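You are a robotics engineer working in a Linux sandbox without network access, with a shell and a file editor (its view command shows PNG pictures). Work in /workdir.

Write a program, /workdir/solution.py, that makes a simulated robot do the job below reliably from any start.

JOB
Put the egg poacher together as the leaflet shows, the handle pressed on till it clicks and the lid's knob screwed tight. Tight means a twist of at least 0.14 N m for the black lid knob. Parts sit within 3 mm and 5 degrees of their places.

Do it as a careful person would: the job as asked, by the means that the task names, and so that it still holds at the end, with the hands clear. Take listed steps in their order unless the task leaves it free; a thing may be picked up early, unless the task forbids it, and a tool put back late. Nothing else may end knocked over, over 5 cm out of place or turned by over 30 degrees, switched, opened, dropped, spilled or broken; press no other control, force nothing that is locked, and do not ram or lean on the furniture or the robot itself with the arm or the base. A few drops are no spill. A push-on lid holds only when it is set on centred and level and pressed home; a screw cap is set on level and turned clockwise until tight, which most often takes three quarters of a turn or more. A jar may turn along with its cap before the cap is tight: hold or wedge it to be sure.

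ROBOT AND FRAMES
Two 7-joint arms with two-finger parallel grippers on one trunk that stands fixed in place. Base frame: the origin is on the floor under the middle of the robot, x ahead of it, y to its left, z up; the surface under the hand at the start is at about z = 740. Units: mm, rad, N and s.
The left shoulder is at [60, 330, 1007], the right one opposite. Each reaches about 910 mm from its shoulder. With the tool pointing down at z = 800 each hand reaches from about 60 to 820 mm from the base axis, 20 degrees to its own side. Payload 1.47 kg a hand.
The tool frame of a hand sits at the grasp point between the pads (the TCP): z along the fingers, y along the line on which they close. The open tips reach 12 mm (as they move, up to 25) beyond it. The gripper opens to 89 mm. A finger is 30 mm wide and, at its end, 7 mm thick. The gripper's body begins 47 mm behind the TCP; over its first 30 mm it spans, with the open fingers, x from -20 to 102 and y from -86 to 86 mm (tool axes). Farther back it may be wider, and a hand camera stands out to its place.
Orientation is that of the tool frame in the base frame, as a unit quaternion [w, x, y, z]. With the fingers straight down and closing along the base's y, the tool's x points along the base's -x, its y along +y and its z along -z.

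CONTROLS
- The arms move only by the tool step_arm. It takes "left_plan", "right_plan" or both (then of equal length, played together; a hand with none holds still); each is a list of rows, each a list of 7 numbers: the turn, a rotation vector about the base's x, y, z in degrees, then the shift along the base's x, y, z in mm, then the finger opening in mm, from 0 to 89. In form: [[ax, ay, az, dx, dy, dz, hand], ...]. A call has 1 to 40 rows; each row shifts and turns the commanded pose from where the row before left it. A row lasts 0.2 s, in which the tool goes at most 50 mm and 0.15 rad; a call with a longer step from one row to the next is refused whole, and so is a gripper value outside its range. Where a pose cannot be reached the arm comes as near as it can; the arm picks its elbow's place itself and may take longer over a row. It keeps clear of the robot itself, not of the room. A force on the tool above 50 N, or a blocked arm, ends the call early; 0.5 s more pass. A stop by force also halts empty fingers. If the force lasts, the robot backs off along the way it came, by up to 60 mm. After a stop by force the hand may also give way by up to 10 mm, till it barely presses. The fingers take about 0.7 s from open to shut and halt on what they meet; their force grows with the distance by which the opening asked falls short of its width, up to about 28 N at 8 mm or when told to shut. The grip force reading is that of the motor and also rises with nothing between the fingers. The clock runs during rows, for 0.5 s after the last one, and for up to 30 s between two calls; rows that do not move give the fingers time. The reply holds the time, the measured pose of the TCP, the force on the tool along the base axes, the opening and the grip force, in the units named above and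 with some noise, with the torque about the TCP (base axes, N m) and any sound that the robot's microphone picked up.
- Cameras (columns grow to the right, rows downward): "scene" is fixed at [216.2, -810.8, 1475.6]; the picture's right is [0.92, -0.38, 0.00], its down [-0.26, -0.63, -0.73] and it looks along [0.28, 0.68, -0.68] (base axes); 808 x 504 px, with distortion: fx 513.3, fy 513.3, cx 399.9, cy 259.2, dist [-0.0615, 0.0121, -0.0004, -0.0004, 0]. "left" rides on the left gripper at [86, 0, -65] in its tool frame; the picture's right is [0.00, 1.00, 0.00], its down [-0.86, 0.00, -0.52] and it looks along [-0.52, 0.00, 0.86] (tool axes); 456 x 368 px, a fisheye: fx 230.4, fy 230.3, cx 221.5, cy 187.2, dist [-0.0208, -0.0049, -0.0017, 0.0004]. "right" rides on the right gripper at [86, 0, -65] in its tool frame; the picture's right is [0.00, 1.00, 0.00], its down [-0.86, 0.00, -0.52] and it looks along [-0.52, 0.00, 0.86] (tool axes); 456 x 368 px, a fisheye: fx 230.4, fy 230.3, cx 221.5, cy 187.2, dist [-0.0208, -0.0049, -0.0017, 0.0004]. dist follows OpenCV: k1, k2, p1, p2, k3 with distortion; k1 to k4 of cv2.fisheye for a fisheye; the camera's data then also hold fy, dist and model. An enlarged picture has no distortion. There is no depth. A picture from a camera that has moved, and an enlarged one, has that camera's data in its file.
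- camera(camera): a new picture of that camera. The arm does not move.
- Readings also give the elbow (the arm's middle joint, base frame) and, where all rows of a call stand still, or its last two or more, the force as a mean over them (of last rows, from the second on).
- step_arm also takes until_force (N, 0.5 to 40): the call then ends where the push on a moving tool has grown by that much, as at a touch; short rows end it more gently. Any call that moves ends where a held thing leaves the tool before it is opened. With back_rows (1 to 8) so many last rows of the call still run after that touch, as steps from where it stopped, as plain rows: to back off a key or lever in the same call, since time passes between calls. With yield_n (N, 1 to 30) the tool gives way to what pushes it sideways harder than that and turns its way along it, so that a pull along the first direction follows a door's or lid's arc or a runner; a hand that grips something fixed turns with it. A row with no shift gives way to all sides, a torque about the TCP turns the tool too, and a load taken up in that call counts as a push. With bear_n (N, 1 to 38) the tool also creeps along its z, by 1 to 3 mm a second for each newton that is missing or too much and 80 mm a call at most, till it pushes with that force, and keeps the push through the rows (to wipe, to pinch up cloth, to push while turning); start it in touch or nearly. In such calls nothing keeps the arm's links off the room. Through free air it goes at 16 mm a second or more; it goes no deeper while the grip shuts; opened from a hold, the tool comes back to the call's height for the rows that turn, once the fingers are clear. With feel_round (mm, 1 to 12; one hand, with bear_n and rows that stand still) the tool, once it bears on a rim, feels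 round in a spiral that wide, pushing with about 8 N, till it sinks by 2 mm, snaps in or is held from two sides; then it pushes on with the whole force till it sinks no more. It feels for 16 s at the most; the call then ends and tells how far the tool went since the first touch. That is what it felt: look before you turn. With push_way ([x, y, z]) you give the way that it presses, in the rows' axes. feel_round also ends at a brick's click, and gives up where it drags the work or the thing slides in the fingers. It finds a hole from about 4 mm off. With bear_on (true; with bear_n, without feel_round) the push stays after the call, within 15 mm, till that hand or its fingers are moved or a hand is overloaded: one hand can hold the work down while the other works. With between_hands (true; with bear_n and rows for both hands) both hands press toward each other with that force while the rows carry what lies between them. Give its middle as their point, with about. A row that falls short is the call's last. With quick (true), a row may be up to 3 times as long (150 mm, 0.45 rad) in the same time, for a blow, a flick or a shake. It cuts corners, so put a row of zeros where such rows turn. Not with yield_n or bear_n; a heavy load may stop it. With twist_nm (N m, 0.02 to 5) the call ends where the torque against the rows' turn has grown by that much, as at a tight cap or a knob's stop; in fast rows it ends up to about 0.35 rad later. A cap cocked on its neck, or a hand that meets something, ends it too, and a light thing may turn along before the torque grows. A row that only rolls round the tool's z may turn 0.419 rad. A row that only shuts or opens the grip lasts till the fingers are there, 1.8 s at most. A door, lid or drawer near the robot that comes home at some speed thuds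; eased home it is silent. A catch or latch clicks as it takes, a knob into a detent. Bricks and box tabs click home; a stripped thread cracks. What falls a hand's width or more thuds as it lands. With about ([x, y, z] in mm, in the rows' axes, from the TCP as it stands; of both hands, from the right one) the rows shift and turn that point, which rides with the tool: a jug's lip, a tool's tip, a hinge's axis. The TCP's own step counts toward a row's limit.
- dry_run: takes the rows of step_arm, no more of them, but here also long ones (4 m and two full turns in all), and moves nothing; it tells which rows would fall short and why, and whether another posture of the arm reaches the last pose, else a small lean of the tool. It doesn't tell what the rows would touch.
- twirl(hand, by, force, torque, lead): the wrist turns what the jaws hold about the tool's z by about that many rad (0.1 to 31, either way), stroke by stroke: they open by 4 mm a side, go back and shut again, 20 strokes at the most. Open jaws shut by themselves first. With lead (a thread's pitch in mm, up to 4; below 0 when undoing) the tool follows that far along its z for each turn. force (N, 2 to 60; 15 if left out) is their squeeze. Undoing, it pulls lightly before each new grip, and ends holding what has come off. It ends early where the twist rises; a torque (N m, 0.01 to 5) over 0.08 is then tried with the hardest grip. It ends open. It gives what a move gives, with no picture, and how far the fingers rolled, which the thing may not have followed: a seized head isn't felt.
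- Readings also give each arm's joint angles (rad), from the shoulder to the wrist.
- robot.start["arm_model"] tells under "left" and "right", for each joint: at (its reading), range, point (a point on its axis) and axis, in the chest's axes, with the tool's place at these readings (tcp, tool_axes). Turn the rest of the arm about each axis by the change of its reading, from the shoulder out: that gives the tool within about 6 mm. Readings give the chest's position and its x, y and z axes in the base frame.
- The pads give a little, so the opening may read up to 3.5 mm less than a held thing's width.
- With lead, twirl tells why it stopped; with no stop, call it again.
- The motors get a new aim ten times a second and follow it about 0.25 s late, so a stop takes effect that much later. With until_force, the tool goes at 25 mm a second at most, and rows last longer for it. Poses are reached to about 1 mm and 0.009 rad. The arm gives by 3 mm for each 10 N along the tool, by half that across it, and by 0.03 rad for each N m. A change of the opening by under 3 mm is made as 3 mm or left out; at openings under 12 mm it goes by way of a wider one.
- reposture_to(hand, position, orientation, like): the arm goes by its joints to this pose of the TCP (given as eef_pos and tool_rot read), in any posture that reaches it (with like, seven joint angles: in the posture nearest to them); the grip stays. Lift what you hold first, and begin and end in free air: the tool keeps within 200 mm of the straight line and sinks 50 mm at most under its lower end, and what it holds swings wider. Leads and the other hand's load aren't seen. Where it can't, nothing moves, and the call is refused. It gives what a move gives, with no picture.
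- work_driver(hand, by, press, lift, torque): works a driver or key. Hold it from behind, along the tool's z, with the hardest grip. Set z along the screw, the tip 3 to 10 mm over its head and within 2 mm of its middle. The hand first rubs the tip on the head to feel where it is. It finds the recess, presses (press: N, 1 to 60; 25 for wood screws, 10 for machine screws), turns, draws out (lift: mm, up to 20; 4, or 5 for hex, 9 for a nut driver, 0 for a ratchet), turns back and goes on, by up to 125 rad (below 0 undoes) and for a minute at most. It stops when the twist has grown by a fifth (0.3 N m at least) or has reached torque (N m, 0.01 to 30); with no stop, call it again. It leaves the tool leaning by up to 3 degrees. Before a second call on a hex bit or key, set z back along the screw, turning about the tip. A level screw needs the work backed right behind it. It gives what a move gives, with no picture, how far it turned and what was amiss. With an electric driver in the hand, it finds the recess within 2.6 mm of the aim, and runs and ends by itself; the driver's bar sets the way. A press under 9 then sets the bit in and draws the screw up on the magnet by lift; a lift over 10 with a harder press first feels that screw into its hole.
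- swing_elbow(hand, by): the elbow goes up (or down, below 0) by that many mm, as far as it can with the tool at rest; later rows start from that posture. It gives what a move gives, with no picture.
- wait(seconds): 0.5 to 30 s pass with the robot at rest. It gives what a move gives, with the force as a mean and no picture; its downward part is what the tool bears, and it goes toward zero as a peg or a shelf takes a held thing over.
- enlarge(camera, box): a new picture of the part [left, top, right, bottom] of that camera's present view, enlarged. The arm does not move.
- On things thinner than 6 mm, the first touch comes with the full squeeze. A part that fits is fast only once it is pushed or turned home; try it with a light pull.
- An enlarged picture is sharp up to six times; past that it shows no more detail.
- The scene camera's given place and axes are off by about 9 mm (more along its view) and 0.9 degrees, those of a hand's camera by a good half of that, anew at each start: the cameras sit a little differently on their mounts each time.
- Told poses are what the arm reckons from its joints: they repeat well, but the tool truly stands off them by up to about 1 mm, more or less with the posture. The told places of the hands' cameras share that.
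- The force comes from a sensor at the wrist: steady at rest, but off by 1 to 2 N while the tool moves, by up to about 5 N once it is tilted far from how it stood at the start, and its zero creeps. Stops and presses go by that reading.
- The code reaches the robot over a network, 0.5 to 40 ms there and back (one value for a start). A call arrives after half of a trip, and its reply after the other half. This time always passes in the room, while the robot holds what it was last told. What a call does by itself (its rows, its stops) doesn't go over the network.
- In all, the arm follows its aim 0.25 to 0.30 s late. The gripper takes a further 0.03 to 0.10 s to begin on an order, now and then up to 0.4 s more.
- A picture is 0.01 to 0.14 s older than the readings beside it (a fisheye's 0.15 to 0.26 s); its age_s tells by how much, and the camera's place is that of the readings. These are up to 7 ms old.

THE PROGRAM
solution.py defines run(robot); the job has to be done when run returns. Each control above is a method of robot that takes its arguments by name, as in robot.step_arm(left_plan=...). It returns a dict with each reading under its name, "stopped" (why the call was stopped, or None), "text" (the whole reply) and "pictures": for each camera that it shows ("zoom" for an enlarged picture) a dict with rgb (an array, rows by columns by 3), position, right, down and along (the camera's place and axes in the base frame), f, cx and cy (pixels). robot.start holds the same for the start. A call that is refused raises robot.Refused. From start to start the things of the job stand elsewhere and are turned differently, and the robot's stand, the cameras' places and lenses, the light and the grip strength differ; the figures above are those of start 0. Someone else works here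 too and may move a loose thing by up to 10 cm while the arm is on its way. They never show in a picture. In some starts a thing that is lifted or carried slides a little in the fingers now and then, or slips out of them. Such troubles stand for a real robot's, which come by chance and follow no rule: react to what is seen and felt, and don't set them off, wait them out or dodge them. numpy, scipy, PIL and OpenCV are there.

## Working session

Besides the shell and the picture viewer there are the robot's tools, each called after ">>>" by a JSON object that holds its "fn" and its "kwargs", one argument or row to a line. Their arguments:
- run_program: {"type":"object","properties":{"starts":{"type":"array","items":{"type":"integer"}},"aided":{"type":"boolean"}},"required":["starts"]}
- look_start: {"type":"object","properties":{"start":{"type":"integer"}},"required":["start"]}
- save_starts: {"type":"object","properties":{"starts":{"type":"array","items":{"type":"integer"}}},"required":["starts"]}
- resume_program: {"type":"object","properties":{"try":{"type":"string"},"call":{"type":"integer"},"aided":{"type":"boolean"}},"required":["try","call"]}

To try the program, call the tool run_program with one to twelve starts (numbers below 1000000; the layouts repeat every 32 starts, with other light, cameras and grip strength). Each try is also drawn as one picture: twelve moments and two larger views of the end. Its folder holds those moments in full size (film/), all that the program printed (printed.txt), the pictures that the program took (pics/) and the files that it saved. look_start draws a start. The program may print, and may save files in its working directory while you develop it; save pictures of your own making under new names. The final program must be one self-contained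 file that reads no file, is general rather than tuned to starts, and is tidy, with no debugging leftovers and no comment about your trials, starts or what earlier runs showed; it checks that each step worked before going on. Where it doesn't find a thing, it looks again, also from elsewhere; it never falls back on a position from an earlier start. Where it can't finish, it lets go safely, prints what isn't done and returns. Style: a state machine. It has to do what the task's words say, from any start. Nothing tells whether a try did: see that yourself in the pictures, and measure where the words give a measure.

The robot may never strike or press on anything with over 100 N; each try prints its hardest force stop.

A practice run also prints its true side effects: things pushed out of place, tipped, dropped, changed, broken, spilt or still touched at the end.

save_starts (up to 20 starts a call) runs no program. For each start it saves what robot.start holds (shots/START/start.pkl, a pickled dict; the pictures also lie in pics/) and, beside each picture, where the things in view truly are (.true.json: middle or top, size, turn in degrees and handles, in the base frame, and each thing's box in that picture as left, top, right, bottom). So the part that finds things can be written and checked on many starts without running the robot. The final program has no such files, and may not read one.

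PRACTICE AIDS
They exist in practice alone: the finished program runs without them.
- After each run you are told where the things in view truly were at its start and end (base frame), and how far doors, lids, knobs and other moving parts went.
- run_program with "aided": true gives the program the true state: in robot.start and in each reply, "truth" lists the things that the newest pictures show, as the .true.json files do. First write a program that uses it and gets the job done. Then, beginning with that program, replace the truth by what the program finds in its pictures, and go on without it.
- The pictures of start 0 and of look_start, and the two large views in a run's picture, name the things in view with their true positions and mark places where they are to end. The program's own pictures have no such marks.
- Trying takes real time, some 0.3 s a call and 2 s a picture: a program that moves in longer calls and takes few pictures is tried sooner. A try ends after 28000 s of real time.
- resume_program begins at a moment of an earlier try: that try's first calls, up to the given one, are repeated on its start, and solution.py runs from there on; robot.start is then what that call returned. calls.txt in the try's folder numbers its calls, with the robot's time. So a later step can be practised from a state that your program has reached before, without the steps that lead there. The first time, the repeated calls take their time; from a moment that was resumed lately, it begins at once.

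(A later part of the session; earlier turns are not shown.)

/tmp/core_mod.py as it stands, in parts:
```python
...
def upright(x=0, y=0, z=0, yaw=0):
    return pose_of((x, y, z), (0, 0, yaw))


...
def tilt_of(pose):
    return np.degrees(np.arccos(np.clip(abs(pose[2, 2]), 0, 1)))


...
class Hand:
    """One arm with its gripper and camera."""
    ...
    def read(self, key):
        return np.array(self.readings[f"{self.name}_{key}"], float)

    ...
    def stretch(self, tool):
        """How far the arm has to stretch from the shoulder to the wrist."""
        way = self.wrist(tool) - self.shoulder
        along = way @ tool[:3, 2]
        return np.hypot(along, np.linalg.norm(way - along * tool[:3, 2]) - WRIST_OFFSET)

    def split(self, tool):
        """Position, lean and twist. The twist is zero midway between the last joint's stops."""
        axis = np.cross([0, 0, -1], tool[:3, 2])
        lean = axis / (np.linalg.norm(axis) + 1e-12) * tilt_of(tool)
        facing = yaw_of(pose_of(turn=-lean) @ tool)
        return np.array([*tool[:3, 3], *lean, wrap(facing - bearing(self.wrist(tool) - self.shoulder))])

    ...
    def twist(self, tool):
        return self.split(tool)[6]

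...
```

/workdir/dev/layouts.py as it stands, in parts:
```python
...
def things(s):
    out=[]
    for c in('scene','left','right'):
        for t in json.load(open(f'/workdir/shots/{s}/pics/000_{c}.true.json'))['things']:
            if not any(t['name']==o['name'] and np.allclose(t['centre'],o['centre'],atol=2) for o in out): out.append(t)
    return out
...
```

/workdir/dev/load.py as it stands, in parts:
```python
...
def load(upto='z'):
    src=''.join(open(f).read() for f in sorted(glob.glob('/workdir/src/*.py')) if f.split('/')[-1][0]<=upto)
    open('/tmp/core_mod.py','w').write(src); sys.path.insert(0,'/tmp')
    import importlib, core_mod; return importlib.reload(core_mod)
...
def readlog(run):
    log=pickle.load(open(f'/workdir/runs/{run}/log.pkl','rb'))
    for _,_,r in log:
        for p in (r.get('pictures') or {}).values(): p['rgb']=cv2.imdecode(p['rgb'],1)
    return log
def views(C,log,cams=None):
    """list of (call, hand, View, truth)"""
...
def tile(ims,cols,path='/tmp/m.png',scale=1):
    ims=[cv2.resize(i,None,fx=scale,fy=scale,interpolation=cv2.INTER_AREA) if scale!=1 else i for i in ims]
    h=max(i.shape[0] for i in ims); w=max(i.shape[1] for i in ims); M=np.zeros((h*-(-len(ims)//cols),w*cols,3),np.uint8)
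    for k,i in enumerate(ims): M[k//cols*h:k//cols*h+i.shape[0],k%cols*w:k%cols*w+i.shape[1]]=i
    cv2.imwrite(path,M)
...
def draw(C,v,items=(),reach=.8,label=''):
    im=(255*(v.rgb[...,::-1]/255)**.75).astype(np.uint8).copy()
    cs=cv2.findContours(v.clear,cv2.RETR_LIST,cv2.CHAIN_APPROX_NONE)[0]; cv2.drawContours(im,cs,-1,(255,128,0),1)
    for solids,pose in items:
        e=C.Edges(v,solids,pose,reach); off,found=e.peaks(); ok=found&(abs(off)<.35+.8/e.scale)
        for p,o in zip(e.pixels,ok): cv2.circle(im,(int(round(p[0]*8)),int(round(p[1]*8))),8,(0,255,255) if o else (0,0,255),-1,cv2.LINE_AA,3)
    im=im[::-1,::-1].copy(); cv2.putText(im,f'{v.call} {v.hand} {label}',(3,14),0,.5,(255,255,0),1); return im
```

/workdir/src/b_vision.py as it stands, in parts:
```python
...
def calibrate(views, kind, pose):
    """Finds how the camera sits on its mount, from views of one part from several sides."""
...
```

>>> {"fn": "run_program", "kwargs": {
  "starts": [1,2,4,5,7,8,9,10,11,12,13,14],
  "aided": true
}}

```text
start 1: the program ran to its end; ended at 95 s after 53 calls; force stops 0; side effects: none; picture: runs/017_start1/film.png
truly, at the start (base frame, mm): steel poaching pan middle [596.0, -47.0, 772.0], turned -48.0 degrees; cup rack middle [533.0, -331.0, 756.0], turned 7.0 degrees; black poaching cup middle [714.0, 49.0, 761.0], turned -51.0 degrees; black poaching cup middle [738.0, 339.0, 761.0], turned 71.0 degrees; black poaching cup middle [641.0, 493.0, 761.0], turned -64.0 degrees; black poaching cup middle [474.0, 473.0, 761.0], turned 11.0 degrees; glass poacher lid middle [519.0, 232.0, 766.0], turned -104.0 degrees; black lid knob middle [720.0, -258.0, 754.0], turned -152.0 degrees; clip-on pan handle middle [645.0, -497.0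, 749.0], turned -170.0 degrees
truly, at the end (base frame, mm): steel poaching pan middle [596.0, -47.0, 772.0], turned -48.0 degrees; cup rack middle [533.0, -331.0, 756.0], turned 7.0 degrees; black poaching cup middle [714.0, 49.0, 761.0], turned -51.0 degrees; black poaching cup middle [738.0, 339.0, 761.0], turned 71.0 degrees; black poaching cup middle [641.0, 493.0, 761.0], turned -64.0 degrees; glass poacher lid middle [519.0, 232.0, 766.0], turned -104.0 degrees; black lid knob middle [720.0, -258.0, 754.0], turned -152.0 degrees; clip-on pan handle middle [645.0, -497.0, 749.0], turned -170.0 degrees
left [519.75 230.51 739.19] 0.94 [-2.4   1.74 -2.27] [-0.06 -0.83 -0.44]
[  39.1  483.1 1261. ] [ 1.241 -0.684 -0.604  2.339 -0.648  1.175 -2.246] -153
[ -22.9  503.1 1235.1] [ 0.951 -0.831 -0.675  2.325 -0.702  1.391 -2.121] -152
[ 140.1  312.9 1293. ] [ 0.717  0.131 -0.876  1.932  0.152  0.784 -0.103] 0
[ 146.8  262.9 1284. ] [ 0.96   0.223 -0.677  1.81   0.206  0.813 -0.147] -1
right [ 532.87 -330.99  740.74] 0.7 [ 1.32 -5.75 -6.54] [-0.11 -0.57 -0.46]
[  34.8 -480.1 1263. ] [ 1.215 -0.675 -0.592  2.342 -0.628  1.161 -2.271] 154
[ -26.9 -493.  1240. ] [ 0.908 -0.805 -0.656  2.328 -0.672  1.368 -2.136] 151
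[ 140.1 -315.1 1292.8] [ 0.688  0.126 -0.843  1.932  0.143  0.785 -0.103] 0
[ 148.8 -265.  1283.1] [ 0.918  0.223 -0.635  1.808  0.192  0.813 -0.14 ] 1
calls 54 cpu 3

start 2: the program ran to its end; ended at 93 s after 51 calls; force stops 0; side effects: none; picture: runs/017_start2/film.png
truly, at the start (base frame, mm): steel poaching pan middle [596.0, -97.0, 772.0], turned -48.0 degrees; cup rack middle [511.0, -346.0, 756.0], turned -81.0 degrees; black poaching cup middle [739.0, 131.0, 761.0], turned -132.0 degrees; black poaching cup middle [712.0, 277.0, 761.0], turned 46.0 degrees; black poaching cup middle [573.0, 448.0, 761.0], turned -60.0 degrees; black poaching cup middle [473.0, 329.0, 761.0], turned 79.0 degrees; glass poacher lid middle [565.0, 155.0, 766.0], turned -90.0 degrees; black lid knob middle [726.0, -357.0, 754.0], turned 40.0 degrees; clip-on pan handle middle [753.0, -486.0, 749.0], turned 53.0 degrees
truly, at the end (base frame, mm): steel poaching pan middle [596.0, -97.0, 772.0], turned -48.0 degrees; cup rack middle [511.0, -346.0, 756.0], turned -81.0 degrees; black poaching cup middle [739.0, 131.0, 761.0], turned -132.0 degrees; black poaching cup middle [712.0, 277.0, 761.0], turned 46.0 degrees; black poaching cup middle [573.0, 448.0, 761.0], turned -60.0 degrees; black poaching cup middle [473.0, 329.0, 761.0], turned 79.0 degrees; glass poacher lid middle [565.0, 155.0, 766.0], turned -90.0 degrees; black lid knob middle [726.0, -357.0, 754.0], turned 40.0 degrees; clip-on pan handle middle [753.0, -486.0, 749.0], turned 53.0 degrees
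left [565.96 154.52 739.67] 0.64 [-0.76 -5.85 -8.42] [ 0.03 -0.46  0.29]
[  29.9  474.8 1264.9] [ 1.175 -0.661 -0.56   2.344 -0.604  1.154 -2.281] -153
[ -30.   486.9 1242.8] [ 0.878 -0.789 -0.639  2.332 -0.656  1.353 -2.159] -152
[ 139.   318.9 1294. ] [ 0.618  0.113 -0.766  1.937  0.112  0.777 -0.073] 0
[ 149.9  267.2 1284. ] [ 0.876  0.218 -0.586  1.805  0.176  0.812 -0.126] -1
right [ 510.21 -345.99  739.94] 0.71 [ 3.76 -7.15 -1.41] [-0.19 -0.08 -0.4 ]
[ 105.  -532.7 1219.9] [ 1.607 -0.892 -0.789  2.304 -0.89   1.393 -2.061] 154
[  21.1 -564.9 1186. ] [ 1.253 -1.047 -0.773  2.302 -0.902  1.602 -1.939] 152
[ 129.9 -419.1 1282. ] [ 1.77  -0.316 -1.775  1.927 -0.449  0.829  0.307] 0
[ 203.1 -391.9 1260.9] [ 2.402 -0.475 -1.868  1.78  -0.614  0.923  0.377] 1
calls 52 cpu 3

start 4: the program ran to its end; ended at 93 s after 52 calls; force stops 0; side effects: none; picture: runs/017_start4/film.png
truly, at the start (base frame, mm): steel poaching pan middle [596.0, -47.0, 772.0], turned -48.0 degrees; cup rack middle [669.0, -316.0, 756.0], turned -96.0 degrees; black poaching cup middle [737.0, -10.0, 761.0], turned -9.0 degrees; black poaching cup middle [680.0, 217.0, 761.0], turned 12.0 degrees; black poaching cup middle [637.0, 495.0, 761.0], turned 55.0 degrees; black poaching cup middle [518.0, 408.0, 761.0], turned -3.0 degrees; glass poacher lid middle [483.0, 233.0, 766.0], turned -98.0 degrees; black lid knob middle [792.0, -149.0, 754.0], turned 65.0 degrees; clip-on pan handle middle [433.0, -504.0, 749.0], turned 154.0 degrees
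truly, at the end (base frame, mm): steel poaching pan middle [596.0, -47.0, 772.0], turned -48.0 degrees; cup rack middle [669.0, -316.0, 756.0], turned -96.0 degrees; black poaching cup middle [737.0, -10.0, 761.0], turned -9.0 degrees; black poaching cup middle [680.0, 217.0, 761.0], turned 12.0 degrees; black poaching cup middle [637.0, 495.0, 761.0], turned 55.0 degrees; black poaching cup middle [518.0, 408.0, 761.0], turned -3.0 degrees; glass poacher lid middle [483.0, 233.0, 766.0], turned -98.0 degrees; black lid knob middle [792.0, -149.0, 754.0], turned 65.0 degrees; clip-on pan handle middle [433.0, -504.0, 749.0], turned 154.0 degrees
left [483.59 232.3  739.24] 0.87 [ 3.57 -2.26 -3.54] [ 0.26 -0.12 -0.09]
[  52.9  497.  1253. ] [ 1.335 -0.73  -0.661  2.335 -0.714  1.215 -2.204] -154
[ -14.   518.9 1225. ] [ 1.028 -0.88  -0.712  2.32  -0.75   1.435 -2.073] -152
[ 141.   304.  1291.8] [ 0.871  0.157 -1.04   1.937  0.202  0.784 -0.136] 0
[ 146.1  253.8 1282. ] [ 1.058  0.253 -0.794  1.801  0.262  0.831 -0.176] 0
right [ 668.85 -316.54  740.14] 0.67 [ 3.41 -0.53  8.46] [-0.43 -0.24  0.38]
[ -70.1 -258.  1265. ] [ 2.829  0.661 -2.56   2.36   0.316  1.03  -3.037] 154
[ -48.  -234.1 1267.1] [ 2.559  0.665 -2.73   2.384  0.188  1.129 -2.901] 152
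[ 130.9 -390.2 1290. ] [ 1.874 -0.209 -1.925  1.93  -0.29   0.799  0.202] 0
[ 192.8 -375.8 1269.2] [ 2.456 -0.398 -1.967  1.794 -0.503  0.878  0.312] 1
calls 53 cpu 3

start 5: the program ran to its end; ended at 91 s after 51 calls; force stops 0; side effects: none; picture: runs/017_start5/film.png
truly, at the start (base frame, mm): steel poaching pan middle [605.0, -49.0, 772.0], turned -50.0 degrees; cup rack middle [578.0, -283.0, 756.0], turned -90.0 degrees; black poaching cup middle [733.0, 182.0, 761.0], turned 159.0 degrees; black poaching cup middle [735.0, 308.0, 761.0], turned 96.0 degrees; black poaching cup middle [762.0, 453.0, 761.0], turned 56.0 degrees; black poaching cup middle [324.0, 277.0, 761.0], turned -22.0 degrees; glass poacher lid middle [559.0, 224.0, 766.0], turned -86.0 degrees; black lid knob middle [733.0, -322.0, 754.0], turned -176.0 degrees; clip-on pan handle middle [491.0, -538.0, 749.0], turned -53.0 degrees
truly, at the end (base frame, mm): steel poaching pan middle [605.0, -49.0, 772.0], turned -50.0 degrees; cup rack middle [578.0, -283.0, 756.0], turned -90.0 degrees; black poaching cup middle [733.0, 182.0, 761.0], turned 159.0 degrees; black poaching cup middle [735.0, 308.0, 761.0], turned 96.0 degrees; black poaching cup middle [762.0, 453.0, 761.0], turned 56.0 degrees; black poaching cup middle [324.0, 277.0, 761.0], turned -22.0 degrees; glass poacher lid middle [559.0, 224.0, 766.0], turned -86.0 degrees; black lid knob middle [733.0, -322.0, 754.0], turned -176.0 degrees; clip-on pan handle middle [491.0, -538.0, 749.0], turned -53.0 degrees
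left [558.28 225.04 738.92] 0.33 [0.59 0.19 9.99] [-0.27  0.13  0.32]
[  12.   449.9 1274.9] [ 1.012 -0.604 -0.452  2.347 -0.506  1.101 -2.37 ] -154
[ -43.   457.  1256.1] [ 0.721 -0.726 -0.55   2.349 -0.56   1.279 -2.246] -152
[ 139.2  325.  1294. ] [ 0.443  0.103 -0.588  1.936  0.096  0.775 -0.061] 0
[ 151.  277. 1285.] [ 0.728  0.192 -0.419  1.819  0.112  0.796 -0.084] -1
right [ 577.82 -283.19  739.95] 0.68 [2.5  2.15 8.32] [ 0.52 -0.62  0.14]
[ -72.  -265.  1266.1] [ 2.871  0.661 -2.59   2.374  0.291  1.014 -3.019] 154
[ -49.  -241.9 1270.2] [ 2.602  0.649 -2.761  2.381  0.157  1.127 -2.868] 151
[ 133.  -377.9 1292.1] [ 1.997 -0.171 -2.063  1.932 -0.229  0.789  0.152] 0
[ 188. -369. 1273.] [ 2.484 -0.363 -2.012  1.805 -0.457  0.852  0.288] 1
calls 52 cpu 3

start 7: the program ran to its end; ended at 38 s after 21 calls; force stops 0; side effects: none; picture: runs/017_start7/film.png
truly, at the start (base frame, mm): steel poaching pan middle [596.0, -97.0, 772.0], turned -48.0 degrees; cup rack middle [475.0, -300.0, 756.0], turned -55.0 degrees; black poaching cup middle [711.0, 5.0, 761.0], turned -13.0 degrees; black poaching cup middle [797.0, 220.0, 761.0], turned 27.0 degrees; black poaching cup middle [695.0, 395.0, 761.0], turned -81.0 degrees; black poaching cup middle [487.0, 411.0, 761.0], turned -58.0 degrees; glass poacher lid middle [539.0, 181.0, 766.0], turned -103.0 degrees; black lid knob middle [769.0, -382.0, 754.0], turned 40.0 degrees; clip-on pan handle middle [678.0, -477.0, 749.0], turned -72.0 degrees
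truly, at the end (base frame, mm): steel poaching pan middle [596.0, -97.0, 772.0], turned -48.0 degrees; cup rack middle [475.0, -300.0, 756.0], turned -55.0 degrees; black poaching cup middle [711.0, 5.0, 761.0], turned -13.0 degrees; black poaching cup middle [797.0, 220.0, 761.0], turned 27.0 degrees; black poaching cup middle [695.0, 395.0, 761.0], turned -81.0 degrees; black poaching cup middle [487.0, 411.0, 761.0], turned -58.0 degrees; glass poacher lid middle [539.0, 181.0, 766.0], turned -103.0 degrees; black lid knob middle [769.0, -382.0, 754.0], turned 40.0 degrees; clip-on pan handle middle [678.0, -477.0, 749.0], turned -72.0 degrees
left [538.69 181.95 739.38] 0.8 [-0.84  4.02  3.23] [-0.17 -0.02  0.04]
[ 121.1  542.  1206.9] [ 1.677 -0.948 -0.81   2.295 -0.946  1.442 -2.019] -154
   # 21 step_arm STOP stopped in row 2 (left hand): the arm was blocked (forearm on something outside); the commanded pose is now the measured one 
Traceback (most recent call last):
  File "solution.py", line 929, in run
    try: _run(REC)
         ~~~~^^^^^
  File "solution.py", line 900, in run
    hand.move(pose)
    ~~~~~~~~~^^^^^^
  File "solution.py", line 724, in move
    self.follow(self.path(goals, speed), rest=2)
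    ~~~~~~~~~~~^^^^^^^^^^^^^^^^^^^^^^^^^^^^^^^^^
  File "solution.py", line 719, in follow
    return self.play(rows + [[0] * 6] * rest, **options)
           ~~~~~~~~~^^^^^^^^^^^^^^^^^^^^^^^^^^^^^^^^^^^^
  File "solution.py", line 711, in play
    raise Trouble(stop)
<run_path>.Trouble: stopped in row 2 (left hand): the arm was blocked (forearm on something outside); the commanded pose is now the measured one
calls 22 cpu 2

start 8: the program ran to its end; ended at 93 s after 52 calls; force stops 0; side effects: none; picture: runs/017_start8/film.png
truly, at the start (base frame, mm): steel poaching pan middle [594.0, -59.0, 772.0], turned -48.0 degrees; cup rack middle [574.0, -243.0, 756.0], turned -42.0 degrees; black poaching cup middle [728.0, 132.0, 761.0], turned -31.0 degrees; black poaching cup middle [703.0, 297.0, 761.0], turned -16.0 degrees; black poaching cup middle [818.0, 366.0, 761.0], turned -176.0 degrees; black poaching cup middle [466.0, 389.0, 761.0], turned 142.0 degrees; glass poacher lid middle [536.0, 215.0, 766.0], turned -88.0 degrees; black lid knob middle [852.0, -270.0, 754.0], turned -53.0 degrees; clip-on pan handle middle [574.0, -430.0, 749.0], turned -13.0 degrees
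truly, at the end (base frame, mm): steel poaching pan middle [594.0, -59.0, 772.0], turned -48.0 degrees; cup rack middle [574.0, -243.0, 756.0], turned -42.0 degrees; black poaching cup middle [728.0, 132.0, 761.0], turned -31.0 degrees; black poaching cup middle [703.0, 297.0, 761.0], turned -16.0 degrees; black poaching cup middle [818.0, 366.0, 761.0], turned -176.0 degrees; black poaching cup middle [466.0, 389.0, 761.0], turned 142.0 degrees; glass poacher lid middle [536.0, 215.0, 766.0], turned -88.0 degrees; black lid knob middle [852.0, -270.0, 754.0], turned -53.0 degrees; clip-on pan handle middle [574.0, -430.0, 749.0], turned -13.0 degrees
left [537.25 216.58 739.2 ] 0.67 [ 2.52 -4.63  4.75] [-0.62 -0.18  0.22]
[  52.9  496.9 1252.9] [ 1.332 -0.728 -0.66   2.334 -0.71   1.215 -2.199] -153
[ -17.1  516.9 1226. ] [ 1.012 -0.874 -0.705  2.323 -0.742  1.424 -2.087] -152
[ 141.1  304.9 1291.8] [ 0.866  0.155 -1.037  1.936  0.209  0.784 -0.145] 0
[ 144.  250. 1281.] [ 1.105  0.26  -0.845  1.806  0.278  0.824 -0.188] 0
right [ 574.22 -242.92  740.96] 0.76 [ 1.   -3.9   1.29] [0.12 0.33 0.28]
[  -9.  -420.7 1282. ] [ 0.792 -0.562 -0.284  2.36  -0.372  1.045 -2.468] 154
[ -52.9 -419.9 1267.2] [ 0.524 -0.663 -0.422  2.36  -0.445  1.218 -2.347] 152
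[ 137.1 -331.  1295.2] [ 0.225  0.087 -0.356  1.939  0.045  0.775 -0.026] 0
[ 157.  -291.  1285.9] [ 0.438  0.182 -0.108  1.815  0.028  0.796 -0.035] 1
calls 53 cpu 3

start 9: the program ran to its end; ended at 92 s after 52 calls; force stops 0; side effects: none; picture: runs/017_start9/film.png
truly, at the start (base frame, mm): steel poaching pan middle [661.0, -107.0, 772.0], turned -51.0 degrees; cup rack middle [562.0, -305.0, 756.0], turned -87.0 degrees; black poaching cup middle [765.0, 84.0, 761.0], turned -55.0 degrees; black poaching cup middle [854.0, 218.0, 761.0], turned 95.0 degrees; black poaching cup middle [737.0, 413.0, 761.0], turned -49.0 degrees; black poaching cup middle [539.0, 389.0, 761.0], turned 41.0 degrees; glass poacher lid middle [598.0, 181.0, 766.0], turned -81.0 degrees; black lid knob middle [739.0, -441.0, 754.0], turned 81.0 degrees; clip-on pan handle middle [561.0, -514.0, 749.0], turned -13.0 degrees
truly, at the end (base frame, mm): steel poaching pan middle [661.0, -107.0, 772.0], turned -51.0 degrees; cup rack middle [562.0, -305.0, 756.0], turned -87.0 degrees; black poaching cup middle [765.0, 84.0, 761.0], turned -55.0 degrees; black poaching cup middle [854.0, 218.0, 761.0], turned 95.0 degrees; black poaching cup middle [737.0, 413.0, 761.0], turned -49.0 degrees; black poaching cup middle [539.0, 389.0, 761.0], turned 41.0 degrees; glass poacher lid middle [598.0, 181.0, 766.0], turned -81.0 degrees; black lid knob middle [739.0, -441.0, 754.0], turned 81.0 degrees; clip-on pan handle middle [561.0, -514.0, 749.0], turned -13.0 degrees
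left [599.74 180.5  739.62] 0.71 [  3.29  -3.77 -11.21] [ 0.47  0.1  -0.54]
[ -68.   263.1 1267. ] [ 2.857  0.648 -2.58   2.36   0.293  1.023 -3.011] -154
[ -48.1  242.  1269.9] [ 2.601  0.648 -2.759  2.379  0.157  1.126 -2.869] -151
[ 133.1  378.  1292.2] [ 2.007 -0.169 -2.079  1.932 -0.215  0.789  0.141] 0
[ 190.9  368.9 1272. ] [ 2.494 -0.374 -2.012  1.789 -0.469  0.874  0.297] 0
right [ 560.74 -306.3   740.69] 0.83 [  1.65   0.31 -10.35] [-0.1  -0.11 -0.04]
[ -71.  -262.  1265.8] [ 2.857  0.661 -2.574  2.374  0.297  1.012 -3.019] 154
[ -47.9 -236.9 1267.8] [ 2.578  0.66  -2.744  2.382  0.178  1.129 -2.883] 151
[ 132. -382. 1291.] [ 1.944 -0.183 -2.005  1.934 -0.251  0.794  0.164] 0
[ 191.  -371.1 1270.9] [ 2.484 -0.375 -2.007  1.794 -0.466  0.867  0.293] 1
calls 53 cpu 3

start 10: the program ran to its end; ended at 105 s after 54 calls; force stops 0; side effects: none; picture: runs/017_start10/film.png
truly, at the start (base frame, mm): steel poaching pan middle [553.0, -156.0, 772.0], turned -157.0 degrees; cup rack middle [527.0, -425.0, 756.0], turned -2.0 degrees; black poaching cup middle [782.0, -128.0, 761.0], turned -98.0 degrees; black poaching cup middle [781.0, 174.0, 761.0], turned 157.0 degrees; black poaching cup middle [746.0, 363.0, 761.0], turned 31.0 degrees; black poaching cup middle [450.0, 367.0, 761.0], turned -5.0 degrees; glass poacher lid middle [559.0, 139.0, 766.0], turned -63.0 degrees; black lid knob middle [689.0, -384.0, 754.0], turned 48.0 degrees; clip-on pan handle middle [544.0, -620.0, 749.0], turned -10.0 degrees
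truly, at the end (base frame, mm): steel poaching pan middle [553.0, -156.0, 772.0], turned -157.0 degrees; cup rack middle [527.0, -425.0, 756.0], turned -2.0 degrees; black poaching cup middle [782.0, -128.0, 761.0], turned -98.0 degrees; black poaching cup middle [781.0, 174.0, 761.0], turned 157.0 degrees; black poaching cup middle [746.0, 363.0, 761.0], turned 31.0 degrees; black poaching cup middle [450.0, 367.0, 761.0], turned -5.0 degrees; glass poacher lid middle [643.0, 118.0, 766.0], turned -62.0 degrees; black lid knob middle [689.0, -384.0, 754.0], turned 48.0 degrees; clip-on pan handle middle [544.0, -620.0, 749.0], turned -10.0 degrees
left [558.97 140.24 740.  ] 0.0 [-0.72 -0.56  0.99] [0.21 0.1  0.68]
[ -12.  418. 1282.] [ 0.766 -0.56  -0.264  2.368 -0.368  1.035 -2.475] -154
[ -54.2  416.  1267.9] [ 0.503 -0.658 -0.408  2.365 -0.435  1.206 -2.356] -152
[ 136.9  331.8 1295.1] [ 0.206  0.087 -0.335  1.941  0.038  0.77  -0.023] 0
[ 157.1  291.9 1286. ] [ 0.417  0.18  -0.087  1.817  0.033  0.796 -0.028] 0
right [ 526.48 -426.15  741.19] 0.67 [-4.5   3.17 -4.29] [ 0.32 -0.41  0.19]
[ -26.9 -386.3 1286. ] [ 0.532 -0.532 -0.079  2.368 -0.234  1.004 -2.59 ] 154
[ -61.  -378.9 1275.2] [ 0.286 -0.623 -0.25   2.377 -0.316  1.162 -2.454] 152
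[ 136.8 -337.  1294. ] [ 0.002  0.086 -0.126  1.937  0.023  0.766 -0.014] 0
[ 161.1 -299.  1285.3] [ 0.243  0.185  0.105  1.808 -0.031  0.808  0.01 ] 1
calls 55 cpu 3

start 11: the program ran to its end; ended at 104 s after 52 calls; force stops 0; side effects: none; picture: runs/017_start11/film.png
truly, at the start (base frame, mm): steel poaching pan middle [642.0, 41.0, 772.0], turned -46.0 degrees; cup rack middle [501.0, -171.0, 756.0], turned -89.0 degrees; black poaching cup middle [765.0, 217.0, 761.0], turned -15.0 degrees; black poaching cup middle [756.0, 396.0, 761.0], turned -84.0 degrees; black poaching cup middle [723.0, 542.0, 761.0], turned 150.0 degrees; black poaching cup middle [497.0, 561.0, 761.0], turned -145.0 degrees; glass poacher lid middle [585.0, 322.0, 766.0], turned -98.0 degrees; black lid knob middle [690.0, -230.0, 754.0], turned -11.0 degrees; clip-on pan handle middle [774.0, -421.0, 749.0], turned -46.0 degrees
truly, at the end (base frame, mm): steel poaching pan middle [642.0, 41.0, 772.0], turned -46.0 degrees; cup rack middle [501.0, -171.0, 756.0], turned -89.0 degrees; black poaching cup middle [765.0, 217.0, 761.0], turned -15.0 degrees; black poaching cup middle [756.0, 396.0, 761.0], turned -84.0 degrees; black poaching cup middle [723.0, 542.0, 761.0], turned 150.0 degrees; black poaching cup middle [497.0, 561.0, 761.0], turned -145.0 degrees; glass poacher lid middle [599.0, 412.0, 766.0], turned -98.0 degrees; black lid knob middle [690.0, -230.0, 754.0], turned -11.0 degrees; clip-on pan handle middle [774.0, -421.0, 749.0], turned -46.0 degrees
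left [583.9  321.06 739.98] 0.0 [ 1.26  1.47 -3.39] [ 0.45 -0.38  0.21]
[ -73.9  248.  1259.9] [ 2.786  0.693 -2.524  2.368  0.354  1.033 -3.054] -153
[ -46.   227.9 1264.9] [ 2.525  0.675 -2.71   2.382  0.22   1.136 -2.927] -152
[ 130.8  395.2 1288.9] [ 1.861 -0.225 -1.906  1.93  -0.305  0.803  0.211] 0
[ 195.   380.1 1268. ] [ 2.438 -0.414 -1.941  1.794 -0.529  0.881  0.325] -1
right [ 500.08 -170.35  740.83] 0.88 [2.4  1.03 2.06] [-0.14 -0.31  0.07]
[ -28.9 -387.  1284.8] [ 0.534 -0.538 -0.079  2.379 -0.234  0.997 -2.58 ] 153
[ -59.  -375.  1275.9] [ 0.265 -0.614 -0.237  2.374 -0.3    1.159 -2.473] 152
[ 136.1 -337.  1295. ] [-0.021  0.08  -0.103  1.941  0.016  0.771 -0.012] 0
[ 160.1 -300.9 1285.9] [ 0.218  0.18   0.126  1.817 -0.026  0.796  0.007] 1
calls 53 cpu 3

start 12: the program ran to its end; ended at 74 s after 36 calls; force stops 0; side effects: none; picture: runs/017_start12/film.png
truly, at the start (base frame, mm): steel poaching pan middle [600.0, 29.0, 772.0], turned 180.0 degrees; cup rack middle [453.0, -224.0, 756.0], turned 63.0 degrees; black poaching cup middle [801.0, 267.0, 761.0], turned 60.0 degrees; black poaching cup middle [877.0, 414.0, 761.0], turned 116.0 degrees; black poaching cup middle [720.0, 444.0, 761.0], turned 10.0 degrees; black poaching cup middle [551.0, 454.0, 761.0], turned 125.0 degrees; glass poacher lid middle [597.0, 258.0, 766.0], turned -93.0 degrees; black lid knob middle [750.0, -264.0, 754.0], turned -1.0 degrees; clip-on pan handle middle [676.0, -443.0, 749.0], turned 26.0 degrees
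truly, at the end (base frame, mm): steel poaching pan middle [600.0, 29.0, 772.0], turned 180.0 degrees; cup rack middle [453.0, -224.0, 756.0], turned 63.0 degrees; black poaching cup middle [801.0, 267.0, 761.0], turned 60.0 degrees; black poaching cup middle [877.0, 414.0, 761.0], turned 116.0 degrees; black poaching cup middle [720.0, 444.0, 761.0], turned 10.0 degrees; black poaching cup middle [551.0, 454.0, 761.0], turned 125.0 degrees; glass poacher lid middle [597.0, 258.0, 766.0], turned -93.0 degrees; black lid knob middle [750.0, -264.0, 754.0], turned -1.0 degrees; clip-on pan handle middle [676.0, -443.0, 749.0], turned 26.0 degrees
left [595.9  257.77 739.69] 0.45 [3.74 0.53 2.66] [0.22 0.13 0.78]
[ 157.9  554.  1177. ] [ 1.822 -1.075 -0.834  2.286 -1.051  1.583 -1.939] -153
[  66.1  595.1 1142.9] [ 1.452 -1.22  -0.785  2.278 -1.03   1.794 -1.831] -152
[ 143.1  517.8 1222. ] [ 1.731 -0.757 -1.496  1.869 -0.965  1.107  0.6  ] 0
[ 239.   442.  1217.2] [ 2.33  -0.768 -1.607  1.74  -0.96   1.129  0.56 ] -1
Traceback (most recent call last):
  File "solution.py", line 929, in run
    try: _run(REC)
         ~~~~^^^^^
  File "solution.py", line 894, in run
    hand.move(pose)
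    ~~~~~~~~~^^^^^^
  File "solution.py", line 729, in move
    raise Trouble(f"the {self.name} hand did not get to its goal")
<run_path>.Trouble: the right hand did not get to its goal
calls 37 cpu 2

start 13: the program ran to its end; ended at 92 s after 50 calls; force stops 0; side effects: none; picture: runs/017_start13/film.png
truly, at the start (base frame, mm): steel poaching pan middle [655.0, -1.0, 772.0], turned -51.0 degrees; cup rack middle [527.0, -182.0, 756.0], turned -82.0 degrees; black poaching cup middle [763.0, 219.0, 761.0], turned 168.0 degrees; black poaching cup middle [757.0, 338.0, 761.0], turned -2.0 degrees; black poaching cup middle [692.0, 512.0, 761.0], turned -40.0 degrees; black poaching cup middle [588.0, 558.0, 761.0], turned 91.0 degrees; glass poacher lid middle [578.0, 283.0, 766.0], turned -77.0 degrees; black lid knob middle [657.0, -462.0, 754.0], turned -177.0 degrees; clip-on pan handle middle [841.0, -278.0, 749.0], turned -146.0 degrees
truly, at the end (base frame, mm): steel poaching pan middle [655.0, -1.0, 772.0], turned -51.0 degrees; cup rack middle [527.0, -182.0, 756.0], turned -82.0 degrees; black poaching cup middle [763.0, 219.0, 761.0], turned 168.0 degrees; black poaching cup middle [757.0, 338.0, 761.0], turned -2.0 degrees; black poaching cup middle [692.0, 512.0, 761.0], turned -40.0 degrees; black poaching cup middle [588.0, 558.0, 761.0], turned 91.0 degrees; glass poacher lid middle [578.0, 283.0, 766.0], turned -77.0 degrees; black lid knob middle [657.0, -462.0, 754.0], turned -177.0 degrees; clip-on pan handle middle [841.0, -278.0, 749.0], turned -146.0 degrees
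left [578.79 283.4  738.65] 0.9 [ 1.86 -1.12  9.32] [ 0.55 -0.1  -0.65]
[ -69.1  265.2 1267. ] [ 2.869  0.651 -2.585  2.361  0.281  1.026 -3.004] -153
[ -52.2  244.9 1269. ] [ 2.625  0.654 -2.78   2.388  0.154  1.122 -2.871] -152
[ 133.9  374.9 1292. ] [ 2.049 -0.161 -2.122  1.93  -0.201  0.784  0.141] 0
[ 188.   367.9 1272.8] [ 2.492 -0.363 -2.023  1.803 -0.452  0.853  0.279] -1
right [ 526.65 -182.52  740.5 ] 0.83 [ 2.01 -1.78  1.55] [ 0.03 -0.05 -0.03]
[ -27.1 -391.1 1285.1] [ 0.555 -0.541 -0.105  2.379 -0.241  1.    -2.585] 154
[ -58.1 -382.1 1274.9] [ 0.307 -0.616 -0.262  2.372 -0.328  1.171 -2.443] 151
[ 137.  -336.1 1294.8] [ 0.014  0.084 -0.14   1.93   0.01   0.784 -0.009] 0
[ 160.  -299.1 1286. ] [ 0.251  0.18   0.093  1.813 -0.017  0.799  0.007] 0
calls 51 cpu 3

start 14: the program ran to its end; ended at 93 s after 51 calls; force stops 0; side effects: none; picture: runs/017_start14/film.png
truly, at the start (base frame, mm): steel poaching pan middle [596.0, 53.0, 772.0], turned -48.0 degrees; cup rack middle [573.0, -141.0, 756.0], turned -43.0 degrees; black poaching cup middle [682.0, 145.0, 761.0], turned -12.0 degrees; black poaching cup middle [739.0, 434.0, 761.0], turned 28.0 degrees; black poaching cup middle [643.0, 556.0, 761.0], turned 55.0 degrees; black poaching cup middle [527.0, 563.0, 761.0], turned 153.0 degrees; glass poacher lid middle [535.0, 310.0, 766.0], turned -92.0 degrees; black lid knob middle [763.0, -164.0, 754.0], turned -73.0 degrees; clip-on pan handle middle [700.0, -409.0, 749.0], turned -70.0 degrees
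truly, at the end (base frame, mm): steel poaching pan middle [596.0, 53.0, 772.0], turned -48.0 degrees; cup rack middle [573.0, -141.0, 756.0], turned -43.0 degrees; black poaching cup middle [682.0, 145.0, 761.0], turned -12.0 degrees; black poaching cup middle [739.0, 434.0, 761.0], turned 28.0 degrees; black poaching cup middle [643.0, 556.0, 761.0], turned 55.0 degrees; black poaching cup middle [527.0, 563.0, 761.0], turned 153.0 degrees; glass poacher lid middle [535.0, 310.0, 766.0], turned -92.0 degrees; black lid knob middle [763.0, -164.0, 754.0], turned -73.0 degrees; clip-on pan handle middle [700.0, -409.0, 749.0], turned -70.0 degrees
left [535.29 309.24 739.71] 0.93 [-1.9   0.65  0.38] [ 0.34 -0.2  -0.01]
[ -73.1  259.1 1264. ] [ 2.841  0.674 -2.566  2.374  0.312  1.019 -3.026] -153
[ -46.   236.1 1269.1] [ 2.566  0.654 -2.735  2.374  0.185  1.138 -2.897] -152
[ 131.9  387.2 1290. ] [ 1.925 -0.199 -1.981  1.929 -0.265  0.796  0.185] 0
[ 193.  375. 1269.] [ 2.464 -0.396 -1.97   1.791 -0.51   0.885  0.318] -1
right [ 573.7  -140.5   740.88] 0.88 [-4.26  1.42 11.02] [-0.07 -0.23 -0.31]
[ -36.  -374.5 1285.1] [ 4.330e-01 -5.390e-01  2.000e-03  2.379e+00 -1.780e-01  9.910e-01
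 -2.637e+00] 154
[ -60.1 -359.2 1277.9] [ 0.169 -0.604 -0.162  2.379 -0.251  1.14  -2.508] 151
[ 135.9 -338.9 1295.1] [-0.112  0.082 -0.01   1.941  0.005  0.768 -0.003] 0
[ 161.9 -304.2 1284.8] [ 0.141  0.187  0.211  1.806 -0.051  0.81   0.019] 1
calls 52 cpu 3
```

```bash
cd /workdir/dev; cat > joints.py <<'E'
from load import *
import sys
C=load(); np.set_printoptions(precision=2,suppress=True,linewidth=200)
log=readlog(sys.argv[1]); h=sys.argv[2]; a,b=(int(sys.argv[3]),int(sys.argv[4])) if len(sys.argv)>3 else (0,9999)
for i,(n,k,r) in enumerate(log):
    if a<=i<=b and (i==0 or h+'_plan' in k or k.get('hand')==h) and 'left_eef_pos' in r:
        H=C.Hand(None,h,r); P=H.pose
        print(i,n[:5],len(k.get(h+'_plan',[])),{q:v for q,v in k.items() if 'plan' not in q and q!='hand'} or '',P[:3,3].round(1),'tw',round(H.twist(P)),'ti',round(C.tilt_of(P)),'st',round(H.stretch(P)),'el',H.read('elbow').round(),H.read('joint angles'),'op',H.opening,'F',H.read('contact_force'),[q for q in r if 'reach' in q or 'short' in q or 'keep' in q] or '',(r['stopped'] or '')[:60])
E
python3 joints.py 017_start12 left | cut -c1-170; python3 joints.py 017_start12 right | cut -c1-220;  python3 joints.py 017_start4 right | cut -c1-170; python3 -c "
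from load import *
print(readlog('017_start12')[-1][2]['text'])"
```

```text
0 start 0  [ 243.8  559.2 1076.5] tw 129 ti 0 st 384 el [ -43.  248. 1274.] [-0.72 -0.64 -0.12  2.28 -0.07  1.49  2.33] op 88.9 F [0. 0. 0.]  
1 step_ 40  [ 404.   242.9 1060.8] tw -111 ti 17 st 343 el [  -5.  498. 1244.] [ 1.05 -0.8  -0.53  2.4  -0.57  1.25 -1.51] op 88.9 F [ 0.   0.1 -0.2]  
2 step_ 9  [ 432.2  188.2 1057.6] tw -153 ti 20 st 359 el [  55.  495. 1255.] [ 1.34 -0.72 -0.67  2.33 -0.71  1.21 -2.2 ] op 88.9 F [ 0.4 -0.1 -0.3]  
3 step_ 3  [ 429.5  189.9 1059.8] tw -154 ti 20 st 359 el [  54.  497. 1253.] [ 1.34 -0.73 -0.67  2.33 -0.71  1.22 -2.2 ] op 88.9 F [0.1 0.  0. ]  
8 step_ 9  [616.1 235.9 910.3] tw -134 ti 0 st 510 el [ 234.  407. 1236.] [ 2.49 -0.59 -2.13  1.71 -0.54  1.15 -1.99] op 88.9 F [0.3 0.  0. ]  
10 step_ 14  [542.4 250.6 910.2] tw -44 ti 0 st 439 el [ 155.  355. 1288.] [ 2.45 -0.19 -2.25  2.06 -0.18  0.97 -0.64] op 88.9 F [0.1 0.1 0. ]  
12 step_ 10  [471.9 267.9 862.2] tw 0 ti 35 st 214 el [  71.  492. 1256.] [ 1.32 -0.59 -1.37  2.69 -1.74  0.39  1.28] op 88.9 F [ 0.1 -0.1 -0.3]  
14 step_ 7  [ 484.2  266.  1000.5] tw 0 ti 0 st 426 el [ 115.  482. 1257.] [ 1.61 -0.62 -1.2   2.08 -0.58  1.35  0.48] op 88.9 F [0.2 0.1 0.1]  
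16 step_ 8  [536.7 258.3 920. ] tw 45 ti 0 st 437 el [ 159.  417. 1274.] [ 2.02 -0.39 -1.76  2.05 -0.44  1.06  1.12] op 88.9 F [ 0.1  0.1 -0.2]  
18 step_ 14  [618.  257.5 910.4] tw 134 ti 0 st 510 el [ 226.  391. 1247.] [ 2.57 -0.5  -2.29  1.72 -0.42  1.11  2.61] op 88.9 F [-0.1  0.1  0. ]  
21 step_ 40  [ 429.5  189.1 1058.7] tw -153 ti 20 st 357 el [ 158.  554. 1177.] [ 1.82 -1.08 -0.83  2.29 -1.05  1.58 -1.94] op 88.9 F [-0.2  0.  -0.2]  
22 step_ 2  [ 429.9  189.4 1058.6] tw -153 ti 20 st 357 el [ 158.  554. 1177.] [ 1.82 -1.07 -0.83  2.29 -1.05  1.58 -1.94] op 88.9 F [-0.1  0.   0.1]  
24 step_ 8  [ 419.9  370.7 1059.3] tw -152 ti 15 st 357 el [  66.  595. 1143.] [ 1.45 -1.22 -0.79  2.28 -1.03  1.79 -1.83] op 88.9 F [-0.4 -0.1  0.1]  
26 step_ 23  [ 630.2  399.1 1010.9] tw 0 ti 20 st 467 el [ 143.  518. 1222.] [ 1.73 -0.76 -1.5   1.87 -0.96  1.11  0.6 ] op 88.9 F [-0.1  0.1 -0.1]  
28 step_ 10  [ 630.2  130.9 1010.5] tw -1 ti 20 st 496 el [ 239.  442. 1217.] [ 2.33 -0.77 -1.61  1.74 -0.96  1.13  0.56] op 88.9 F [-0.2  0.1  0. ]  
30 step_ 14  [ 300.1  339.1 1010.6] tw 0 ti 0 st 299 el [ -26.  582. 1140.] [ 1.12 -1.24 -0.67  2.53 -0.64  1.73  0.79] op 88.9 F [0.  0.  0.2]  
0 start 0  [ 451.8 -100.7 1026.7] tw 150 ti 0 st 463 el [  84. -316. 1303.] [ 0.53 -0.08  0.    1.96  0.    1.26 -2.61] op 88.9 F [0. 0. 0.]  
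5 step_ 5  [ 429.8 -190.1 1059.2] tw 154 ti 20 st 357 el [ -34. -379. 1285.] [ 0.46 -0.54 -0.03  2.38 -0.19  0.99 -2.62] op 88.9 F [ 0.1  0.3 -0.1]  
7 step_ 26  [ 300.  -338.4 1011.3] tw -1 ti 0 st 299 el [-116. -243. 1231.] [-0.39 -0.89  0.25  2.59  0.2   1.43 -0.22] op 88.9 F [ 0.   0.1 -0.2]  
31 step_ 23  [ 438.8 -248.5  910.3] tw 139 ti 0 st 346 el [  52. -331. 1305.] [ 0.21 -0.2   0.    2.43  0.    0.91 -2.42] op 88.9 F [ 0.2 -0.1 -0.2]  
33 step_ 14  [ 462.7 -267.6  910.3] tw 52 ti 0 st 365 el [  73. -325. 1304.] [ 0.06 -0.13  0.09  2.36  0.02  0.92 -0.92] op 88.9 F [ 0.2  0.  -0.2]  
35 step_ 10  [ 341.8 -257.   868.4] tw 6 ti 30 st 107 el [ -98. -507. 1187.] [ 0.67 -1.03 -0.85  3.15 -1.25  0.56  0.61] op 88.9 F [ 0.1 -0.1 -0.1] ['right hand out of reach, approached as far as the arm can'] 
36 step_ 3  [ 342.6 -257.5  868.5] tw 7 ti 30 st 108 el [ -97. -507. 1188.] [ 0.68 -1.03 -0.86  3.15 -1.25  0.56  0.61] op 88.9 F [ 0.1  0.  -0.1] ['right hand out of reach, approached as far as the arm can'] 
0 start 0  [ 431.9 -166.7 1031.6] tw 156 ti 0 st 428 el [  89. -420. 1289.] [ 1.44 -0.41 -0.87  2.1  -0.32  1.33 -2.45] op 88.9 F [0. 0. 0.]  
3 step_ 5  [ 429.9 -189.7 1060.5] tw 154 ti 20 st 358 el [  39. -484. 1261.] [ 1.24 -0.69 -0.61  2.34 -0.65  1.17 -2.25] op 88.9 F [ 0.   0.2 -0.2]  
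5 step_ 26  [ 300.7 -341.2 1009.2] tw 1 ti 1 st 297 el [-125. -388. 1233.] [ 0.25 -0.88 -0.21  2.6  -0.16  1.41  0.18] op 88.9 F [0.6 0.1 0.1]  
30 step_ 20  [ 654.9 -344.8  910.3] tw 137 ti 0 st 540 el [ 241. -281. 1238.] [ 0.41  0.53 -0.55  1.57  0.29  1.12 -2.58] op 88.9 F [ 0.3 -0.1  0. ]  
32 step_ 14  [ 673.2 -369.   911. ] tw 49 ti 0 st 559 el [ 265. -258. 1210.] [ 0.52  0.69 -0.81  1.45  0.51  1.22 -1.15] op 88.9 F [ 0.6 -0.2  0. ]  
34 step_ 10  [ 543.1 -322.1  862.1] tw 1 ti 35 st 280 el [ 133. -296. 1294.] [ 0.8   0.11 -0.58  2.46  1.54 -0.07 -1.34] op 88.9 F [0.5 0.  0.1]  
36 step_ 7  [ 554.9 -321.1  999.8] tw -1 ti 0 st 483 el [ 148. -192. 1255.] [ 1.33  0.56 -1.59  1.84  0.57  1.36 -0.41] op 88.9 F [-0.1  0.1  0.3]  
38 step_ 8  [ 664.4 -263.2  919.7] tw -50 ti 0 st 555 el [ 249. -166. 1169.] [ 0.92  0.94 -1.28  1.44  0.9   1.42  0.39] op 88.9 F [ 0.2  0.  -0.1]  
40 step_ 14  [ 653.5 -295.9  910.1] tw -137 ti 0 st 540 el [ 254. -150. 1144.] [ 0.95  1.06 -1.45  1.5   1.06  1.5   1.83] op 88.9 F [ 0.3  0.1 -0.1]  
43 step_ 40  [ 441.2 -196.3 1055.1] tw 140 ti 19 st 364 el [ -59. -245. 1266.] [ 2.74  0.65 -2.5   2.35  0.36  1.02 -2.82] op 88.9 F [0.1 0.  0.3]  
44 step_ 4  [ 430.9 -190.8 1062.1] tw 154 ti 20 st 362 el [ -70. -258. 1265.] [ 2.83  0.66 -2.56  2.36  0.32  1.03 -3.04] op 88.9 F [0.2 0.  0.2]  
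46 step_ 8  [ 419.6 -370.7 1059.2] tw 152 ti 15 st 356 el [ -48. -234. 1267.] [ 2.56  0.67 -2.73  2.38  0.19  1.13 -2.9 ] op 88.9 F [0.3 0.  0.2]  
48 step_ 23  [ 629.7 -399.7 1011.4] tw 0 ti 20 st 468 el [ 131. -390. 1290.] [ 1.87 -0.21 -1.93  1.93 -0.29  0.8   0.2 ] op 88.9 F [-0.1 -0.1 -0.1]  
50 step_ 10  [ 630.1 -130.5 1009.7] tw 1 ti 20 st 494 el [ 193. -376. 1269.] [ 2.46 -0.4  -1.97  1.79 -0.5   0.88  0.31] op 88.9 F [0.2 0.1 0. ]  
52 step_ 14  [ 299.6 -339.6 1009.8] tw 0 ti 0 st 299 el [ -73. -530. 1183.] [ 0.86 -1.08 -0.57  2.56 -0.5   1.59  0.6 ] op 88.9 F [ 0.2  0.1 -0.4]  
time_s: 74.3
left_eef_pos: [300.1, 339.1, 1010.7]
left_tool_rot: [0.0, 1.0, 0.018, 0.001]
left_contact_force: [0.0, 0.2, 0.1]
left_ft_torque: [-0.01, 0.0, 0.0]
left_opening: 88.9
left_grip_force: 0.1
left_joint angles: [1.119, -1.244, -0.665, 2.532, -0.635, 1.733, 0.789]
left_elbow: [-26.0, 581.8, 1140.1]
right_eef_pos: [342.6, -257.5, 868.5]
right_tool_rot: [-0.025, 0.95, 0.17, 0.26]
right_contact_force: [0.1, 0.0, -0.1]
right_ft_torque: [-0.03, -0.01, 0.0]
right_opening: 88.9
right_grip_force: 0.1
right_joint angles: [0.675, -1.028, -0.859, 3.15, -1.25, 0.562, 0.609]
right_elbow: [-97.2, -506.8, 1187.9]
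right hand out of reach, approached as far as the arm can: row 1 (row 1: joint 4 at its end (1 is at the shoulder); short by 18.0 mm and 0.105 rad)
right joints allow a turn about the tool's z of: [0.0, -3.665]
chest position: [-0.0, 0.1, 1007.1]
chest axes: [[1.0, 0.0, 0.0], [0.0, 1.0, 0.0], [0.0, 0.0, 1.0]]
```

```bash
cd /workdir/dev
cat > t_cal.py <<'E'
from load import *
from layouts import things
import sys
C=load(); np.set_printoptions(precision=2,suppress=True,linewidth=200)
def cal(run,h,vs):
    s=int(run.split('start')[1]); kind=C.LID if h=='left' else C.RACK
    t=[t for t in things(s) if ('poacher lid' if h=='left' else 'rack') in t['name']][0]
    z=[v for v in vs if v.hand==h and v.fisheye is None]
    pose,q=C.calibrate(z,kind,C.upright(t['centre'][0]+5,t['centre'][1]-4,740,t['yaw']+2))
    return z,kind,pose,q
if __name__=='__main__':
    ims=[]
    for run,h in (('017_start5','left'),('017_start12','left'),('017_start4','right')):
        vs=views(C,readlog(run)); z,kind,pose,q=cal(run,h,vs); print(run,pose[:3,3],q)
        ims+=[draw(C,v,[(kind.solids,pose)]) for v in (z[0],z[2],z[3],z[5])]
    tile(ims,4)
E
python3 t_cal.py
```

```text
017_start5 [558.26 225.07 738.97] 0.3577981651376147
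017_start12 [595.88 257.82 739.69] 0.41743119266055045
017_start4 [ 668.85 -316.53  740.14] 0.6787790697674418
```

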